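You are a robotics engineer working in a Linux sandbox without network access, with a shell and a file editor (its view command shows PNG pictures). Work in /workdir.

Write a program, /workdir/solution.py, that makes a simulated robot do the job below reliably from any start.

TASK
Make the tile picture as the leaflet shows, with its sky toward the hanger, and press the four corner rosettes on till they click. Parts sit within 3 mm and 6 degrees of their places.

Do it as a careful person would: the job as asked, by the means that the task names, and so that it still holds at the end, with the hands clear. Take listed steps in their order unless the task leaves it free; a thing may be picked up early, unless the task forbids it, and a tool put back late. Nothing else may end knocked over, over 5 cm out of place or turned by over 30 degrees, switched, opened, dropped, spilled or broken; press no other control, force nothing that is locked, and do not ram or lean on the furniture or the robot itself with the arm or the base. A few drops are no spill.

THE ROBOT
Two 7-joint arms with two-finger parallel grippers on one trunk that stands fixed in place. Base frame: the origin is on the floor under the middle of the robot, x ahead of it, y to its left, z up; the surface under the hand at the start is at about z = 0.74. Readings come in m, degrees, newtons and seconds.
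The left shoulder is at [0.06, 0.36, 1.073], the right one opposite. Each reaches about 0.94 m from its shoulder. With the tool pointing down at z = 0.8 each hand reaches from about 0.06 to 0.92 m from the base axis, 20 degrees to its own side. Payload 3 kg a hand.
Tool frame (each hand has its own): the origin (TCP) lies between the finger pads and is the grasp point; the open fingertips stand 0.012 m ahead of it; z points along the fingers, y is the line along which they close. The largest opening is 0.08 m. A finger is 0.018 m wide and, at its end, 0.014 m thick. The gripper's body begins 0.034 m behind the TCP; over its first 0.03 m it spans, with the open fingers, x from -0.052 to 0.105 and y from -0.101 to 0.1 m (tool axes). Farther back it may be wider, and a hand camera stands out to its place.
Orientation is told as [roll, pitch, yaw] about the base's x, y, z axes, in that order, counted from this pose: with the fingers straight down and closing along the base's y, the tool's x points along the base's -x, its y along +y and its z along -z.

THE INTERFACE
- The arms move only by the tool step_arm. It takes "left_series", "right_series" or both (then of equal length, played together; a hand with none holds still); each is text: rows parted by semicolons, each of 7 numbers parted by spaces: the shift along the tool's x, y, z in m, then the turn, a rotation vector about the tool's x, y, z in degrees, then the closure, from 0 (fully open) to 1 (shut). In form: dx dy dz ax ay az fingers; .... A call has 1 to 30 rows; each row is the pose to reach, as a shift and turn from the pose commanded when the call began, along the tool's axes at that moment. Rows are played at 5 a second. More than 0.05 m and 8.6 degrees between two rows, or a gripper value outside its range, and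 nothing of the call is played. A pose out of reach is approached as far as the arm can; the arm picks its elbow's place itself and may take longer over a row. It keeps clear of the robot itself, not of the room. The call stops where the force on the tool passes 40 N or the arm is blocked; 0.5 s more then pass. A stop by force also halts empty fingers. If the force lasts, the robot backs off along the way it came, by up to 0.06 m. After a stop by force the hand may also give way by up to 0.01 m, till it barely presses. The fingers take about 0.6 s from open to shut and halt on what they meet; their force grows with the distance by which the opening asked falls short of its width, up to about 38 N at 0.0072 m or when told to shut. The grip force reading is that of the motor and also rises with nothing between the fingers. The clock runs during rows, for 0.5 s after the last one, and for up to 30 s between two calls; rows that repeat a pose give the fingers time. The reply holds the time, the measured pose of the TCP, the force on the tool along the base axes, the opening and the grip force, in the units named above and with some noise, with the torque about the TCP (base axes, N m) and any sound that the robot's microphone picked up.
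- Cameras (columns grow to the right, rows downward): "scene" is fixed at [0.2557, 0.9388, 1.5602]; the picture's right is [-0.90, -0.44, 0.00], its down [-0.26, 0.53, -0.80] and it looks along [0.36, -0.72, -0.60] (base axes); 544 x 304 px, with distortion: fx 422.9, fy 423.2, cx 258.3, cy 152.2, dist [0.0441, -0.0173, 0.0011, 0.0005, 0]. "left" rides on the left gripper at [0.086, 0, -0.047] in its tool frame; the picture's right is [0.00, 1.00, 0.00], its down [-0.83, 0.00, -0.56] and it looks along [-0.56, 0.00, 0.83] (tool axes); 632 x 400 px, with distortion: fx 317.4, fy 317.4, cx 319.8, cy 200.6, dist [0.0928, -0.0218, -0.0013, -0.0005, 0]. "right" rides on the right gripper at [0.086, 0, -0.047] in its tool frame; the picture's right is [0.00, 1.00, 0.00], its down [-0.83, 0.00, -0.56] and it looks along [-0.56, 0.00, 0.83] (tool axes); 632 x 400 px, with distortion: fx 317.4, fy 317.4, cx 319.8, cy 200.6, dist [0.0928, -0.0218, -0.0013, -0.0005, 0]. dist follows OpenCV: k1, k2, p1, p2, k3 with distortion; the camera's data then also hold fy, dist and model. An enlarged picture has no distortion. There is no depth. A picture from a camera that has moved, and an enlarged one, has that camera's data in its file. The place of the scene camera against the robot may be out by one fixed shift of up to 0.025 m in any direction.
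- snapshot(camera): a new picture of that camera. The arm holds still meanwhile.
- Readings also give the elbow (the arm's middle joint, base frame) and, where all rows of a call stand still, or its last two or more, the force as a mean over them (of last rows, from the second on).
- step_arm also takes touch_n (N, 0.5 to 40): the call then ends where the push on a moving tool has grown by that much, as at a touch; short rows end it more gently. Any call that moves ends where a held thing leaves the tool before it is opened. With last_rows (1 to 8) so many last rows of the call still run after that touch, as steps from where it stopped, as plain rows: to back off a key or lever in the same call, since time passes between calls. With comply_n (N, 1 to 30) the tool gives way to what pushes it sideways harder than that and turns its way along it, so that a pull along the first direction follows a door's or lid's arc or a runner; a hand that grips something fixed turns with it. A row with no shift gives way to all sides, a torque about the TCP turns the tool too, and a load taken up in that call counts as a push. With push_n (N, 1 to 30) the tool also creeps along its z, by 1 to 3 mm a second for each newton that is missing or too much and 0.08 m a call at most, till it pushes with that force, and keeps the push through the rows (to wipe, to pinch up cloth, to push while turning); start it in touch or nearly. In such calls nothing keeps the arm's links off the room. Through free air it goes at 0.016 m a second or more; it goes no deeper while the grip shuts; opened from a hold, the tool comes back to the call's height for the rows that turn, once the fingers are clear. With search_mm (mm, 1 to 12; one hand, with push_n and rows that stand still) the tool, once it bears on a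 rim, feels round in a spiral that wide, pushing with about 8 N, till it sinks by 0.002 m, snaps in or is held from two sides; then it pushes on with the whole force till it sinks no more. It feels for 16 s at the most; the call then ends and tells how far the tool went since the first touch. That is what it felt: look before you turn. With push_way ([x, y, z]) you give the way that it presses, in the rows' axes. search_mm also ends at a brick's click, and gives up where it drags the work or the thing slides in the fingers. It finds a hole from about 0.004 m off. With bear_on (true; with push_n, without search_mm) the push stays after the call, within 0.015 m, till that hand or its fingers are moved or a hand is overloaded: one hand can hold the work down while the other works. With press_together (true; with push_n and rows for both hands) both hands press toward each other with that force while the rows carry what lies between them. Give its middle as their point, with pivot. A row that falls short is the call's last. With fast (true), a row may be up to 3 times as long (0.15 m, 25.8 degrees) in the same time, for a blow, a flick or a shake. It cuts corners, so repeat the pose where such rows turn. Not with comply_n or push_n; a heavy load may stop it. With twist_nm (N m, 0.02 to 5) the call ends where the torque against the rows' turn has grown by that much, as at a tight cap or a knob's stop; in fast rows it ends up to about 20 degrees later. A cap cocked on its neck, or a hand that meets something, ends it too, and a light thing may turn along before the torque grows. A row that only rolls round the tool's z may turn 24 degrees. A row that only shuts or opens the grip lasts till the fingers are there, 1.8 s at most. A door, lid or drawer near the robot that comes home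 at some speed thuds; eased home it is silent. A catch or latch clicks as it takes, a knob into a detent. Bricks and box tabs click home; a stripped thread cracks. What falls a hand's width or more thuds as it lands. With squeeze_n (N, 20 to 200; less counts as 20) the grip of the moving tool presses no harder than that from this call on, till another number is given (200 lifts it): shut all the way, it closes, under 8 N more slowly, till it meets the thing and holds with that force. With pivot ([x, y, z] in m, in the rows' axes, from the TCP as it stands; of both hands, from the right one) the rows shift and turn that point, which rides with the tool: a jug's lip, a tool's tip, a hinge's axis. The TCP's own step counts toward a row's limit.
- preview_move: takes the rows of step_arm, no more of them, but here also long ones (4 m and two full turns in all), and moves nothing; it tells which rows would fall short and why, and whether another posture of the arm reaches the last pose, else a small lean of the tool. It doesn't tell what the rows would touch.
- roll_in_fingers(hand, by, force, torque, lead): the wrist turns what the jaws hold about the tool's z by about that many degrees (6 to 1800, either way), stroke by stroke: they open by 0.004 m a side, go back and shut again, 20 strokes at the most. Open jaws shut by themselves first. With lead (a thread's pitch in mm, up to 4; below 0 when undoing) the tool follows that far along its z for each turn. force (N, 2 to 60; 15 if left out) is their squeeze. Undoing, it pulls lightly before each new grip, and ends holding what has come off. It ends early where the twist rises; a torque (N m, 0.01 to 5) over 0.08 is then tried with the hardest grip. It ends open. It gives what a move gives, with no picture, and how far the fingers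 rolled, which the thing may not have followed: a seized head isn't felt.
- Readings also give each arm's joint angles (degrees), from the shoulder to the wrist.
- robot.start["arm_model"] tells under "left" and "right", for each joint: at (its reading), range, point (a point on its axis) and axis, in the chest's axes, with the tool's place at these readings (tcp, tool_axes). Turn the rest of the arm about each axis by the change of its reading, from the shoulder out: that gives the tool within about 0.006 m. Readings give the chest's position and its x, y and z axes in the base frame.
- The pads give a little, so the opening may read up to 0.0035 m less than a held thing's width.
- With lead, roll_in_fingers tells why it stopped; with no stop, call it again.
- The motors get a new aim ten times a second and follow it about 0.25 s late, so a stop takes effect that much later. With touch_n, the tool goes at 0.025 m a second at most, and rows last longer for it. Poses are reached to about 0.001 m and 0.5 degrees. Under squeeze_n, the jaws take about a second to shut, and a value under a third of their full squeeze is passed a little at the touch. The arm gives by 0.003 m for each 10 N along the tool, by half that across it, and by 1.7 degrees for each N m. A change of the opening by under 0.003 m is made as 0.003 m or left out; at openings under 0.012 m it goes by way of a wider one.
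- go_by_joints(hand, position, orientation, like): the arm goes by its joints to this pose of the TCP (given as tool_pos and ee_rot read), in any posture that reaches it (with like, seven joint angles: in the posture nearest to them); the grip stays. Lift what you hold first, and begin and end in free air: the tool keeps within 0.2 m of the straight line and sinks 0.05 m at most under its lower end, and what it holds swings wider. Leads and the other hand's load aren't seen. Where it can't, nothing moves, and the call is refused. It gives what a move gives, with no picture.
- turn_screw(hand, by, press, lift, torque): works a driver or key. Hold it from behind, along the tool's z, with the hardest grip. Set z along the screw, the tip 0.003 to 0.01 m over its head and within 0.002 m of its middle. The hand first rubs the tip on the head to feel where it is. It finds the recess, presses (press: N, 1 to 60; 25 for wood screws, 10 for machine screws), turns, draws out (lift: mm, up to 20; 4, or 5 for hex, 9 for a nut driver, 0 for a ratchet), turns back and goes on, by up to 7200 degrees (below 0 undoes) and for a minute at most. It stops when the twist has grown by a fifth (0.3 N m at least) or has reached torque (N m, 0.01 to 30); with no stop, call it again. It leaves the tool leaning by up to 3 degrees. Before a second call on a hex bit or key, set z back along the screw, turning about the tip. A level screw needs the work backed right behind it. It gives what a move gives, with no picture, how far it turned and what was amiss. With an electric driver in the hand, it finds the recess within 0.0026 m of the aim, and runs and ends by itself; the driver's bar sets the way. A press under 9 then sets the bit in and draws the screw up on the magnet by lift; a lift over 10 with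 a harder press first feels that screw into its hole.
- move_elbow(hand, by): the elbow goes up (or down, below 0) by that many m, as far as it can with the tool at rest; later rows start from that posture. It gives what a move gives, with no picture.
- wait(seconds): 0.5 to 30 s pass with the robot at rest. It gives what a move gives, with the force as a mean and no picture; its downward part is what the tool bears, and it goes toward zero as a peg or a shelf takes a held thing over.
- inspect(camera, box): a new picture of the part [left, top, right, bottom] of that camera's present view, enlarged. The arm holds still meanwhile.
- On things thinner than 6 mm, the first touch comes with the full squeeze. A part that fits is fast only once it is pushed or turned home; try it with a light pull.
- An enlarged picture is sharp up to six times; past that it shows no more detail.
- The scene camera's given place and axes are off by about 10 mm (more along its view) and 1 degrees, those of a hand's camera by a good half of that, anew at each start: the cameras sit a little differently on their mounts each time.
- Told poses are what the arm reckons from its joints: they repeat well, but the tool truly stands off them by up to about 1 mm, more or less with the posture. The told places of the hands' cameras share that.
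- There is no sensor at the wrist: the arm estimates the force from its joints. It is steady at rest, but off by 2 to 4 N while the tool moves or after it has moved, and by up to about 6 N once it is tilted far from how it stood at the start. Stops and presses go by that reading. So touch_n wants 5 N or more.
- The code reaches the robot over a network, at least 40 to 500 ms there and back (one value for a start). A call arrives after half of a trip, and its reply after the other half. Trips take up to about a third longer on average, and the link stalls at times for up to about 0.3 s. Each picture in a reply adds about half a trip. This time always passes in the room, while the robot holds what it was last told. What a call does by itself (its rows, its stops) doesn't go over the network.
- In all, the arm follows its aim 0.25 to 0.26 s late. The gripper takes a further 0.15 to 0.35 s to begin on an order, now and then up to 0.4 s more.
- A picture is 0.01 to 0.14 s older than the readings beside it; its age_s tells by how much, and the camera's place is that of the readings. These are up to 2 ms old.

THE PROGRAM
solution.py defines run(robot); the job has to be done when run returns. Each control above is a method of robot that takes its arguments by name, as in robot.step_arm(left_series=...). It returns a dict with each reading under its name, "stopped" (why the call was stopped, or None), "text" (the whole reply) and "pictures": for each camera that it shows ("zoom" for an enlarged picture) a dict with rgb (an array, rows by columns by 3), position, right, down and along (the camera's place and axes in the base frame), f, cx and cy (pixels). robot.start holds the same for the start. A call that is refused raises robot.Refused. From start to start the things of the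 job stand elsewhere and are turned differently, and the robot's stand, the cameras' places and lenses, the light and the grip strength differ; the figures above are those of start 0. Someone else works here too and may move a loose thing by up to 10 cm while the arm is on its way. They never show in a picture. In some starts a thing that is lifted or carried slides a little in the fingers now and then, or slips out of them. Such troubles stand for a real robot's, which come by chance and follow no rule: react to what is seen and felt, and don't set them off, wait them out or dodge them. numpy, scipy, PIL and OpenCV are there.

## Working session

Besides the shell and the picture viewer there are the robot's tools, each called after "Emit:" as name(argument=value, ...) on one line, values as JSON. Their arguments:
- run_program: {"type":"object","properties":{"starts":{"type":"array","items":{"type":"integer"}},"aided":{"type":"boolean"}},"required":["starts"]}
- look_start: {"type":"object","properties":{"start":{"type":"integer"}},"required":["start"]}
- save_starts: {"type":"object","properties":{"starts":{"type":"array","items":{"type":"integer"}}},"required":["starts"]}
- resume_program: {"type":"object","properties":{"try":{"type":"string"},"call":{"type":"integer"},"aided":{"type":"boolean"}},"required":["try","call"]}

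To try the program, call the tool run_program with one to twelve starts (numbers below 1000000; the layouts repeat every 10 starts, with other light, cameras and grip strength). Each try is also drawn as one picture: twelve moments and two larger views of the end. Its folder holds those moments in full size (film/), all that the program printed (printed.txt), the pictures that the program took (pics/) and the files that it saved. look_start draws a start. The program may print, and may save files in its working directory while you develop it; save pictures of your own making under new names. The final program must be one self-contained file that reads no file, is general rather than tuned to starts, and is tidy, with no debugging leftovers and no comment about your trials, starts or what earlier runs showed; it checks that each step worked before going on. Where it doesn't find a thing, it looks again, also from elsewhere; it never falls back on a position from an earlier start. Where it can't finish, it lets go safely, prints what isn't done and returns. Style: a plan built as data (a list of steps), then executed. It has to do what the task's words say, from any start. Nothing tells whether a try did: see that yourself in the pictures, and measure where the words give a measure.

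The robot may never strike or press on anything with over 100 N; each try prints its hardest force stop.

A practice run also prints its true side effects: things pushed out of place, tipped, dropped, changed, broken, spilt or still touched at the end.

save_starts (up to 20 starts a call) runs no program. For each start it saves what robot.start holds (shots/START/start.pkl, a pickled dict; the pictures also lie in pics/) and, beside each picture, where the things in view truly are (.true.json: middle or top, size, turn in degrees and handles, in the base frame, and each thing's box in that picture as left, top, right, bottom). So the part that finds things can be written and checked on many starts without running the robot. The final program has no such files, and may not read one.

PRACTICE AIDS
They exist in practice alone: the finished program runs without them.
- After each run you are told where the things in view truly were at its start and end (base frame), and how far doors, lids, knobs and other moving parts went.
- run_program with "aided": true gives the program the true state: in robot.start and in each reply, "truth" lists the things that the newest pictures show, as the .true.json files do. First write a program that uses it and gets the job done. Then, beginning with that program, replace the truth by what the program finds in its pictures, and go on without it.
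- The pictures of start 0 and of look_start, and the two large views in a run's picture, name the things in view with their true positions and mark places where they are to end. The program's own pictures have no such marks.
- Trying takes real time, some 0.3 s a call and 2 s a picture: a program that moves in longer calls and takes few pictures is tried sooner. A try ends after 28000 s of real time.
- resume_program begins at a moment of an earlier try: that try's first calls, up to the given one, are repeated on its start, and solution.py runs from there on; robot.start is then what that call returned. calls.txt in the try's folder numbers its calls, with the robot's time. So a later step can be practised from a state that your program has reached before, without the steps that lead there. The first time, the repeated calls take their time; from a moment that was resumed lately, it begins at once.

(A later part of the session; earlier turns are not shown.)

```bash
cd /workdir/dev; cat src/60_plan.py
```

```text
# ---------------------------------------------------------------- the plan

# place: in the board's frame. enter: the offset at which the part goes down, to keep clear of its
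# neighbours, until it is slide_at over its place; there it moves across. clicks: it is a push fit.
Step = namedtuple("Step", "name shape place enter slide_at clicks")


def build_plan():
    column, row = RECESS[0] - TILE, RECESS[1] - TILE
    plan = []
    for name, x in (("sun", -1), ("cloud", 1), ("palm", 0)):
        plan.append(Step(f"{name} tile", TILES[name], frame(x * column, row, FLOOR),
                         (-1.3 * x, -1.5), 0.7, False))
    for name, x in (("boat", -1), ("hut", 1), ("trunk", 0)):
        plan.append(Step(f"{name} tile", TILES[name], frame(x * column, -TILE, FLOOR),
                         (-1.3 * x, 0), 0.7, False))
    for name, shape, x, y in (("top", LONG_RAIL, 0, 1), ("bottom", LONG_RAIL, 0, -1),
                              ("left", SHORT_RAIL, -1, 0), ("right", SHORT_RAIL, 1, 0)):
        place = frame(x * RAIL_LINE[0], y * RAIL_LINE[1], RIM, yaw=np.degrees(np.arctan2(-x, y)))
        plan.append(Step(f"{name} rail", shape, place, (0.6 * x, 0.6 * y), 5.5, False))
    for name, x, y in (("top left", -1, 1), ("top right", 1, 1),
                       ("bottom left", -1, -1), ("bottom right", 1, -1)):
        place = frame(x * RAIL_LINE[0], y * RAIL_LINE[1], RIM)
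        plan.append(Step(f"{name} rosette", ROSETTE, place, (1.0 * x, 1.0 * y), 12.5, True))
    return plan


# ---------------------------------------------------------------- grasps

# pose: of the tool in the thing's frame.
Grasp = namedtuple("Grasp", "pose width cost")
RELEASE_ROOM = 5.0


def grasp_at(x, y, tip, yaw, lean):
    """The tool over (x, y) with the lowest point of its fingers at the height tip."""
    pose = tool_pose(0, 0, 0, yaw, lean)
    pose[:2, 3] = (x, y) - apply(pose, (0, 0, FINGERTIP - 5))[:2]
    pose[2, 3] = tip - apply(pose, finger_points(0, 0))[:, 2].min()
    return pose


def part_grasps(shape, leans=(0,)):
    if shape is ROSETTE:
        yaws, middle, width, slides, tips = range(0, 360, 30), 0, 2 * HEAD, (0,), (FOOT_HEIGHT + 1.6,)
    elif shape in TILES.values():
        yaws, middle, width, tips = range(0, 360, 90), 0, 2 * TILE, (3.5, 5.3)
        slides = (0, -10.5, 10.5, -13, 13)
    else:
        yaws, middle, width, tips = (0, 180), -LIP / 2, 2 * RAIL + LIP, (9.8,)
        slides = (0, -12, 12, -25, 25)
    grasps = []
    for yaw, slide, tip, lean in itertools.product(yaws, slides, tips, leans):
        x, y, _ = apply(frame(y=middle, yaw=yaw), (slide, 0, 0))
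        cost = 0.4 * abs(slide) + 3 * (tip - tips[0]) + 0.6 * lean
        grasps.append(Grasp(grasp_at(x, y, tip - min(lean / 6, tip - 2), yaw, lean), width, cost))
    return grasps


def board_grasps(world):
    """The board is led by two neighbouring pegs, or by a rail that sits on it."""
    grasps, (x, y) = [], RAIL_LINE
    pairs = [((x, -DOWEL[1]), (x, DOWEL[1])), ((x, DOWEL[1]), (x, y)), ((DOWEL[0], y), (x, y))]
    for pair, sign, flip in itertools.product(pairs, grid((-1, 1), (-1, 1)), (-90, 90)):
        a, b = np.array(pair) * sign
        middle = (a + b) / 2 + 2 * sign * (a == b)
        yaw = np.degrees(np.arctan2(*(b - a)[::-1])) + flip
        grasps.append(Grasp(grasp_at(*middle, RIM + 2, yaw, 0), norm(b - a) + 2 * PEG_RADIUS, 0))
    for rail in world.seated.values():
        if rail.shape in (LONG_RAIL, SHORT_RAIL):
            on_board = inv(world.board.pose) @ rail.pose
            grasps += [g._replace(pose=on_board @ g.pose) for g in part_grasps(rail.shape)]
    return grasps


def strain(hand, pose):
    return 0.15 * max(0.0, hand.reach(pose) - 660) + 0.02 * abs(hand.wrist_turn(pose))


def pick_opening(world, grasp, pose, obstacles):
    """The widest opening with which the hand gets down to this pose, or None."""
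    for room, margin in ((18, 3.0), (10, 2.0), (6, 0.8)):
        opening = min(grasp.width + room, FULL_OPENING)
        if world.lift(apply(pose, hand_points(grasp.width + 2, opening)), obstacles, margin) < -1:
            return opening
    return None


Pick = namedtuple("Pick", "cost hand grasp opening")


def possible_picks(world, hands, thing, grasps):
    """Every way to take the thing, the easiest first."""
    obstacles, picks = world.obstacles(thing), []
    for grasp, hand in itertools.product(grasps, hands):
        pose = thing.pose @ grasp.pose
        if hand.can_reach(pose, PICK_REACH):
            opening = pick_opening(world, grasp, pose, obstacles)
            if opening:
                tight = max(0.0, 14 - (opening - grasp.width))
                picks.append(Pick(grasp.cost + strain(hand, pose) + tight, hand, grasp, opening))
    return sorted(picks, key=lambda pick: pick.cost)


def fall_height(world, tool, width, obstacles):
    """How far over its place a part has to be let go, for the fingers to have room."""
    return max(0.0, world.lift(apply(tool, hand_points(width, width + RELEASE_ROOM)), obstacles, 0.7) + 0.7)


def best_seating(world, hand, step, hold, width, obstacles, limit=WORK_REACH):
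    """The cost and the part's turn for seating a part that is held so, or None."""
    options = []
    for yaw in range(0, 360, step.shape.symmetry):
        tool = world.board.pose @ step.place @ frame(yaw=yaw) @ inv(hold)
        if hand.can_reach(tool, limit) and tilt(tool @ DOWN) < 12:
            fall = fall_height(world, tool, width, obstacles)
            if fall <= (7.5 if step.shape in TILES.values() else 0.5):
                inward = (world.board.pose[:2, 3] - tool[:2, 3]) @ tool[:2, 0]
                options.append((6 * fall + strain(hand, tool) - 0.03 * inward, frame(yaw=yaw)))
    return min(options, key=lambda option: option[0], default=None)


def seating_costs(world, hands, step, part):
    """For the hands and grasps that can seat the part well, the cost of doing so."""
    obstacles, costs = world.obstacles(part), {}
    for (i, grasp), hand in itertools.product(enumerate(part_grasps(step.shape)), hands):
        seating = best_seating(world, hand, step, inv(grasp.pose), grasp.width, obstacles)
        if seating:
            costs[hand, i] = seating[0] + grasp.cost
    least = min(costs.values(), default=0)
    return {key: cost for key, cost in costs.items() if cost < least + 14}


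def direct_pick(world, part, costs):
    """The best pick from which the same hand can seat the part, or None."""
    grasps = part_grasps(part.shape)
    picks = [pick for (hand, i), cost in costs.items()
             for pick in possible_picks(world, [hand], part, [grasps[i]._replace(cost=cost)])]
    return min(picks, key=lambda pick: pick.cost, default=None)


def free_spots(world, part, keep_clear=()):
    """Poses on the table with room round the part, nearest to it first."""
    half = abs(part.shape.corners[:, :2]).max(axis=0)
    plan = grid(span(-half[0], half[0], 12), span(-half[1], half[1], 12), [0])
    places = grid(span(440, 800, 15), span(-560, 560, 15))
    obstacles = world.obstacles(part) + list(keep_clear)
    spots = []
    for yaw in range(0, part.shape.symmetry, 30):
        points = places[:, None] + apply(frame(yaw=yaw), plan)[:, :2]
        room = -outside(points, world.table_sides).max(axis=1) - 10
        for middle, radius, sides, _ in obstacles:
            near = norm(places - middle, axis=1) < radius + part.shape.radius + 40
            room[near] = np.minimum(room[near], outside(points[near], sides).min(axis=1))
        cost = (0.1 * norm(places - part.pose[:2, 3], axis=1) + 2 * np.maximum(32 - room, 0)
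                + 0.05 * abs(wrap(yaw - heading(part.pose), part.shape.symmetry)))
        spots += [(c, x, y, yaw) for c, (x, y) in zip(cost[room > 12], places[room > 12])]
    return [(x, y, yaw) for _, x, y, yaw in sorted(spots)]


def spot_for(world, hand, part, hold, width, spots, useful):
    """The first of the spots at which the hand can set the part down and that is useful."""
    obstacles = world.obstacles(part)
    for x, y, yaw in spots:
        if np.hypot(*((x, y) - hand.shoulder[:2])) > 770 or not useful(x, y, None):
            continue
        for turn in range(0, 360, part.shape.symmetry):
            pose = frame(x, y, world.table, yaw=yaw + turn)
            tool = pose @ inv(hold)
            if (hand.can_reach(tool, WORK_REACH)
                    and world.lift(apply(tool, hand_points(width, width + 10)), obstacles, 5) < 0
                    and useful(x, y, pose)):
                return pose
    return None


def board_in_reach(hands, pose, steps, limit):
    """Whether some hand can work on the place of each step with the board at this pose."""
    places = apply(pose, [step.place[:3, 3] for step in steps])
    shoulders = np.array([hand.shoulder for hand in hands])
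    aside = norm(places[:, None, :2] - shoulders[:, :2], axis=2).min(axis=1) - WRIST_ASIDE
    below = shoulders[0, 2] - places[:, 2] - WRIST_BACK - 15
    return np.hypot(aside, below).max() <= limit


def board_ground(pose):
    return apply(pose, BOARD.corners)


def board_move(world, hands, steps):
    """The cheapest way to draw the board into reach: pick, goal, swept ground, parts in the way."""
    start, options = world.board.pose, []
    for dx, dy, yaw in grid(span(-200, 0, 10), span(-140, 140, 14), span(-45, 45, 15)):
        goal = frame(dx, dy) @ start @ frame(yaw=yaw)
        if (board_in_reach(hands, goal, steps, WORK_REACH - 14)
                and outside(board_ground(goal), world.table_sides).max() < -25):
            options.append((np.hypot(dx, dy) + 0.8 * abs(yaw), goal))
    moves = []
    for cost, goal in sorted(options, key=lambda option: option[0])[:300]:
        halfway = start @ from_twist(to_twist(inv(start) @ goal) / 2)
        ground = np.vstack([board_ground(pose) for pose in (start, halfway, goal)])
        sides = ConvexHull(ground[:, :2]).equations
        at_goal = ConvexHull(np.vstack([board_ground(halfway), board_ground(goal)])[:, :2]).equations
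        in_way = [t for t in world.loose if world.on_table(t)
                  and outside(apply(t.pose, t.shape.edges[:, :3]), at_goal).min() < 14]
        moves.append((cost + 70 * len(in_way), goal, sides, in_way))
    for _, goal, sides, in_way in sorted(moves, key=lambda move: move[0]):
        for pick in possible_picks(world, hands, world.board, board_grasps(world)):
            obstacles = world.obstacles(*world.assembly, *in_way)
            tools = pick.hand.path(start @ pick.grasp.pose, goal @ pick.grasp.pose, 10)
            points = hand_points(pick.grasp.width, pick.opening)
            if (pick.hand.can_reach(tools[-1], WORK_REACH)
                    and all(world.lift(apply(tool, points), obstacles, 3) < 0 for tool in tools)):
                return pick, goal, (goal[:2, 3], 400.0, sides, world.table + RIM), in_way
    raise Trouble("there is no way to draw the board into reach")
```

```bash
cd /workdir/dev; cat src/70_job.py
```

```text
# ---------------------------------------------------------------- the job

CLEARANCE = 12.0     # over everything under the hand's way
IN_FINGERS = spread(4, 0.6, 1.5, 0.5, 3, 0.8)
OVERVIEWS = ((720, 150), (690, 420))    # x, and y toward the hand's own side
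ATTEMPTS = 3


class Job:
    def __init__(self, robot, plan):
        self.robot, self.plan = robot, plan
        self.hands = [Hand(robot, "right"), Hand(robot, "left")]
        self.world = World()
        self.clicked = set()

    @property
    def steps_left(self):
        return [step for step in self.plan if step.name not in self.world.seated
                or step.clicks and step.name not in self.clicked]

    # ------------------------------------------------------------ getting about

    def go(self, hand, pose):
        """Take the hand to a pose over the top of everything, with the other hand out of the way."""
        for other in self.hands:
            if other is not hand and distance(other.pose, other.rest) > 30:
                self.travel(other, other.rest)
        self.travel(hand, pose)

    def travel(self, hand, pose):
        points = hand_points(0, max(hand.gap, FULL_OPENING * (1 - hand.closure)))
        if hand.held:
            points = np.vstack([points, apply(hand.hold, hand.held.shape.edges[::2, :3])])
        obstacles = self.world.obstacles(hand.held)
        start, end = hand.aim, pose
        if distance(start, end) > 12 or norm(to_twist(inv(start) @ end)[3:]) > 0.15:
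            lifts = [(self.world.lift(apply(at, points), obstacles, 10) + CLEARANCE, at[2, 3])
                     for at in [start] + hand.path(start, end, 18)]
            if max(lift for lift, _ in lifts) > 0:
                level = max(lift + z for lift, z in lifts)
                start, end = (raised(p, max(0.0, level - p[2, 3])) for p in (start, end))
        poses = []
        for a, b in ((hand.aim, start), (start, end), (end, pose)):
            if not np.allclose(a, b, atol=1e-3):
                poses += hand.path(a, b)
        stopped = hand.play(poses + [pose])
        if stopped or distance(hand.pose, pose) > 8:
            raise Trouble(f"the {hand.side} hand did not get through: {stopped or 'it fell short'}")

    def look_at(self, hand, point, away, lean=18.0, yaw=None):
        """A view of the point, with the wrist turned as little from yaw as reach allows."""
        yaw = heading(hand.aim @ DOWN) if yaw is None else yaw
        obstacles = self.world.obstacles(hand.held)
        for turn, more in itertools.product((0, -20, 20, -45, 45, -90, 90, 135, -135, 180), (0, -15, 15)):
            pose = hand.looking_at(point, yaw + turn, lean + more, away)
            if (hand.can_reach(pose, PICK_REACH)
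                    and self.world.lift(apply(pose, hand_points(0, 80)), obstacles, 10) < -15):
                self.go(hand, pose)
                return hand.look()
        raise Trouble(f"the {hand.side} hand cannot look there")

    def overview(self, hand, x, y):
        return self.look_at(hand, np.array([x, hand.sign * y, self.world.table]), 390, 18, 0)

    # ------------------------------------------------------------ finding things

    def missing_shapes(self):
        missing = [step.shape for step in self.plan]
        for thing in [*self.world.seated.values(), *self.world.loose]:
            missing.remove(thing.shape)
        return missing

    def get_bearings(self):
        """Find the kit, and use it to measure how each camera sits on its hand."""
        world = self.world
        views = {hand: [self.overview(hand, x, y) for x, y in OVERVIEWS] for hand in self.hands}
        every = [view for hand in self.hands for view in views[hand]]
        board = Thing(BOARD, np.eye(4))
        for _, board.pose in world.detect([board], every, 1, UNCALIBRATED):
            world.board = board
        world.find_missing(every, self.missing_shapes(), UNCALIBRATED)
        world.map_table(every)
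        heights = []
        for hand in self.hands[::-1]:
            targets = [t for t in world.things if t.shape is not ROSETTE]
            if not targets:
                raise Trouble("none of the kit was seen")
            near = min(targets, key=lambda t: distance(t.pose, frame(640, hand.sign * 150)))
            facing = hand.bearing(near.pose)
            close = [self.look_at(hand, near.pose[:3, 3], away, lean, facing - hand.sign * turn)
                     for turn, lean, away in ((180, 24, 230), (90, -8, 240), (0, 28, 220), (-85, -8, 240))]
            heights.append(calibrate(hand, views[hand] + close, world.things, world.table))
            world.table = np.mean(heights)
        self.take_stock([view for hand in self.hands for view in views[hand]])

    def take_stock(self, views):
        """Check what is known against the views, and look for the rest. True if all is found."""
        world = self.world
        carried = [hand.held for hand in self.hands]
        for thing in [t for t in world.loose if t not in carried]:
            whole = [v for v in views if v.visible(thing.points(), thing, []).mean() > 0.3
                     and v.inside(v.project(thing.points())).all()]
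            if whole and not self.confirm([thing], whole, LYING):
                world.loose.remove(thing)
        if not (world.board and self.confirm(world.assembly, views, LYING)):
            group = world.assembly or [Thing(BOARD, np.eye(4))]
            found = world.detect(group, views, 1, LYING)
            if not found:
                return False
            shift_group(group, found[0][1])
            world.board = group[0]
        return not world.find_missing(views, self.missing_shapes(), LYING)

    def confirm(self, group, views, doubt, play=4.0):
        """Fit the group anew; if the views don't bear it out, it keeps its pose."""
        start = group[0].pose
        loose = group[0].shape is not BOARD
        support, colour = settle(group, views, self.world.things, play, doubt, any_turn=loose)
        if support > 0.5 and (colour > 0.5 or not loose):
            return True
        shift_group(group, start)
        return False

    def survey(self):
        """Look over the table, from more and more places, until everything is accounted for."""
        views = []
        places = [(hand, x, y) for spots in (OVERVIEWS, ((560, 250), (780, 280), (600, 0)))
                  for hand in sorted(self.hands, key=lambda h: -distance(h.pose, h.rest))
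                  for x, y in spots]
        for count, place in enumerate(places, 1):
            views.append(self.overview(*place))
            if count >= 4 and self.take_stock(views):
                return
        if not self.world.board:
            raise Trouble("the board was not found")

    def check_board(self, hand):
        """A view of the whole board, with the board fitted to it."""
        world = self.world
        view = self.look_at(hand, apply(world.board.pose, (0, 0, RIM)), 215, 12)
        if not self.confirm(world.assembly, [view], spread(5, 5, 1, 0.4, 0.4, 5), 8):
            raise Trouble("the board is not where it was")
        return view

    # ------------------------------------------------------------ taking and setting down

    def take(self, thing, choose):
        """Take a thing by the pick that choose() gives. False if a close look leaves no such pick."""
        world = self.world
        group = world.assembly if thing is world.board else [thing]
        for _ in range(4):
            pick = choose()
            if pick is None:
                return False
            hand, tool = pick.hand, thing.pose @ pick.grasp.pose
            over = raised(tool, 55)
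            if distance(hand.pose, over) < 10 and norm(to_twist(inv(over) @ hand.pose)[3:]) < 0.3 and _:
                break
            hand.closure = 1 - pick.opening / FULL_OPENING
            self.go(hand, over)
            if not self.confirm(group, [hand.look()], LYING if world.on_table(thing) else FREE):
                raise Trouble(f"the {thing.shape.name} is not where it was")
        else:
            raise Trouble(f"the {thing.shape.name} does not look the same twice")
        hand.closure = 1 - pick.opening / FULL_OPENING
        above = raised(tool, thing.points()[:, 2].max() + 5 - apply(tool, (0, 0, FINGERTIP))[2])
        hand.shift_to(above)
        hand.home_in(above)
        if hand.shift_to(tool, 3, touch_n=10) and hand.pose[2, 3] > tool[2, 3] + 1.5:
            hand.move(over)
            raise Trouble(f"the fingers met something over the {thing.shape.name}")
        hand.set_opening(0)
        if abs(hand.gap - pick.grasp.width + 0.7) > 2.5:
            hand.set_opening(pick.opening)
            hand.move(over)
            raise Trouble(f"the fingers did not close on the {thing.shape.name}")
        hold = inv(hand.pose) @ thing.pose
        planned = inv(pick.grasp.pose)
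        hold = frame(hold[0, 3] - planned[0, 3], 0, hold[2, 3] - planned[2, 3]) @ planned
        hand.held, hand.hold, hand.width = thing, hold, hand.gap
        return True

    def measure_hold(self, hand, view):
        """See how the part sits in the fingers now."""
        part = hand.held
        view.riders = view.riders[:1]
        carrier = Thing(part.shape, part.pose)
        best = None
        for ranges in (spread(3, 0, 3, 0, 4, 0), spread(12, 0, 9, 0, 16, 0)):
            carrier.pose = part.pose
            search_edges([carrier], [view], [], ranges, hand.hold)
            doubt = IN_FINGERS.copy()
            if part.shape is ROSETTE:
                doubt[5] = np.radians(4)
            support, _ = fit_edges([carrier], [view], [], doubt, hand.hold)
            if best is None or support > best[0]:
                best = support, carrier.pose
            if support > 0.7:
                break
        if best[0] < 0.45:
            raise Trouble(f"the {part.shape.name} cannot be made out in the fingers")
        hand.hold = inv(hand.pose) @ best[1]
        part.pose = hand.pose @ hand.hold
        view.riders.append(Thing(part.shape, part.pose))

    def set_down(self, hand, pose):
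        """Set the held part down on the table at this pose."""
        part = hand.held
        self.go(hand, raised(pose, 25) @ inv(hand.hold))
        self.measure_hold(hand, hand.look())
        tool = pose @ inv(hand.hold)
        hand.shift_to(raised(tool, 6))
        hand.shift_to(raised(tool, -0.8), 2, touch_n=8)
        if hand.pose[2, 3] > tool[2, 3] + 4:
            hand.move(raised(tool, 50))
            raise Trouble(f"the {part.shape.name} met something over its spot")
        hand.release(hand.width + 10)
        part.pose = frame(*part.pose[:2, 3], self.world.table, yaw=heading(part.pose))
        hand.move(raised(hand.aim, 45))

    def move_part(self, part, useful, keep_clear=()):
        """Put a part at another spot on the table, leaning the hand if it lies far away."""
        world = self.world
        grasps = part_grasps(part.shape, (0, 8, 15, 22, 28, 33, 37))
        chosen = []

        def choose():
            spots = free_spots(world, part, keep_clear)
            for pick in possible_picks(world, self.hands, part, grasps)[:40]:
                spot = spot_for(world, pick.hand, part, inv(pick.grasp.pose), pick.grasp.width, spots, useful)
                if spot is not None:
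                    chosen[:] = pick.hand, spot
                    return pick
            return None

        if not self.take(part, choose):
            raise Trouble(f"there is no way to move the {part.shape.name}")
        self.set_down(*chosen)

    def bring_board_near(self):
        world = self.world
        while not board_in_reach(self.hands, world.board.pose, self.steps_left, WORK_REACH - 5):
            pick, goal, ground, in_way = board_move(world, self.hands, self.steps_left)
            if in_way:
                self.move_part(in_way[0], lambda x, y, pose: True, [ground])
                continue
            self.take(world.board, lambda: pick)
            hand = pick.hand
            hand.held = None
            hand.move(frame(z=hand.aim[2, 3] - (goal @ inv(hand.hold))[2, 3]) @ goal @ inv(hand.hold), 8)
            moved = hand.pose @ hand.hold
            shift_group(world.assembly, frame(*moved[:2, 3], world.table, yaw=heading(moved)))
            hand.release(pick.opening)
            hand.move(raised(hand.aim, 45))
            self.check_board(hand)

    # ------------------------------------------------------------ seating

    def fetch(self, step):
        """Get a part for the step into a hand that can seat it."""
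        world = self.world
        for _ in range(4):
            parts = [t for t in world.loose if t.shape is step.shape]
            if not parts:
                raise Trouble(f"no {step.shape.name} was found")
            costs = seating_costs(world, self.hands, step, parts[0])
            if not costs:
                raise Trouble(f"no hand has room to seat the {step.name}")
            picks = [(direct_pick(world, part, costs), part) for part in parts]
            pick, part = min(picks, key=lambda p: p[0].cost if p[0] else 1000 + distance(p[1].pose, world.board.pose))
            if pick is None:
                self.move_part(part, self.good_for(part, costs))
            elif self.take(part, lambda: direct_pick(world, part, costs)):
                return
        raise Trouble(f"the {step.name} could not be taken")

    def good_for(self, part, costs):
        shoulders = np.array([hand.shoulder[:2] for hand, _ in costs])

        def useful(x, y, pose):
            if pose is None:
                return norm(shoulders - (x, y), axis=1).min() < 770
            before, part.pose = part.pose, pose
            pick = direct_pick(self.world, part, costs)
            part.pose = before
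            return pick is not None and pick.opening > pick.grasp.width + 9

        return useful

    def goal_on_board(self, step):
        """The step's place; a tile that goes between others is put in the middle of the room left."""
        place = step.place.copy()
        if step.shape in TILES.values():
            tiles = [(inv(self.world.board.pose) @ t.pose)[:2, 3] for t in self.world.seated.values()
                     if t.shape in TILES.values()]
            for axis in (0, 1):
                line = [t[axis] for t in tiles if abs(t[1 - axis] - place[1 - axis, 3]) < TILE]
                ends = line + [-RECESS[axis] - TILE, RECESS[axis] + TILE]
                low = max(end for end in ends if end < place[axis, 3])
                high = min(end for end in ends if end > place[axis, 3])
                if high - low < 4 * TILE + 6:
                    place[axis, 3] = (low + high) / 2
        return place

    def seat(self, hand, step):
        world, part = self.world, hand.held
        obstacles = world.obstacles(part)
        for attempt in range(4):
            seating = best_seating(world, hand, step, hand.hold, hand.width + 0.7, obstacles, PICK_REACH)
            if seating is None:
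                spot = spot_for(world, hand, part, hand.hold, hand.width, free_spots(world, part), lambda *_: True)
                if spot is None:
                    raise Trouble(f"there is no room to take the {step.name} anew")
                return self.set_down(hand, spot)
            tool = world.board.pose @ self.goal_on_board(step) @ seating[1] @ inv(hand.hold)
            over = raised(tool, 27)
            if attempt and distance(hand.pose, over) < 4 and norm(to_twist(inv(over) @ hand.pose)[3:]) < 0.06:
                break
            self.go(hand, over)
            view = hand.look()
            self.measure_hold(hand, view)
            if not self.confirm(world.assembly, [view], spread(3, 3, 1, 0.3, 0.3, 3), 3):
                raise Trouble("the board is not where it was")
            obstacles = world.obstacles(part)
        else:
            raise Trouble(f"the {step.name} does not stay put in the fingers")
        fall = fall_height(world, tool, hand.width + 0.7, obstacles)
        aside = frame(*(world.board.pose[:3, :2] @ step.enter))
        entry = aside @ raised(tool, 21 if step.clicks else 13)
        hand.shift_to(entry)
        hand.home_in(entry)
        turn_in = max(step.slide_at, fall)
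        self.lower(hand, step, aside @ raised(tool, turn_in))
        if any(step.enter):
            hand.shift_to(raised(tool, turn_in))
        if step.clicks:
            self.lower(hand, step, raised(tool, 6))
            self.press(hand, step)
        elif not fall:
            self.lower(hand, step, raised(tool, -0.3))
        hand.release(hand.width + 0.7 + RELEASE_ROOM)
        part.pose = tool @ hand.hold
        hand.move(raised(hand.aim, 30), 15)
        self.check_seat(hand, step, part)

    def lower(self, hand, step, pose):
        hand.shift_to(pose, 2, touch_n=9)
        if hand.pose[2, 3] > pose[2, 3] + 2:
            hand.move(raised(hand.aim, 22))
            raise Trouble(f"the {step.name} did not go down into its place")

    def press(self, hand, step):
        for force in (18, 30):
            hand.play([hand.aim] * 12, push_n=force)
            if hand.heard("click"):
                self.clicked.add(step.name)
                return

    def check_seat(self, hand, step, part):
        world = self.world
        on_board = inv(world.board.pose) @ part.pose
        view = self.check_board(hand)
        part.pose = world.board.pose @ on_board
        search_edges([part], [view], world.things, spread(4, 4, 0, 0, 0, 5))
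        support, _ = fit_edges([part], [view], world.things, spread(4, 4, 1.5, 2, 2, 6))
        miss = to_twist(inv(world.board.pose @ step.place) @ part.pose)
        miss[5] = np.radians(wrap(np.degrees(miss[5]), step.shape.symmetry))
        self.last_check = support, miss
        if support < 0.5 or (abs(miss) > spread(2, 2, 1.5, 2.5, 2.5, 4)).any():
            raise Trouble(f"the {step.name} does not sit right")
        world.loose.remove(part)
        world.seated[step.name] = part

    # ------------------------------------------------------------ all of it

    def advance(self, step):
        holders = [hand for hand in self.hands if hand.held]
        if not holders:
            self.bring_board_near()
            self.fetch(step)
            holders = [hand for hand in self.hands if hand.held]
        self.seat(holders[0], step)

    def execute(self):
        self.get_bearings()
        for step in self.plan:
            for _ in range(ATTEMPTS):
                if step.name not in [left.name for left in self.steps_left]:
                    break
                try:
                    self.advance(step)
                except Trouble as trouble:
                    print(f"{step.name}: {trouble}")
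                    self.survey()
        for hand in self.hands:
            self.travel(hand, hand.rest)


def run(robot):
    Job(robot, build_plan()).execute()
```

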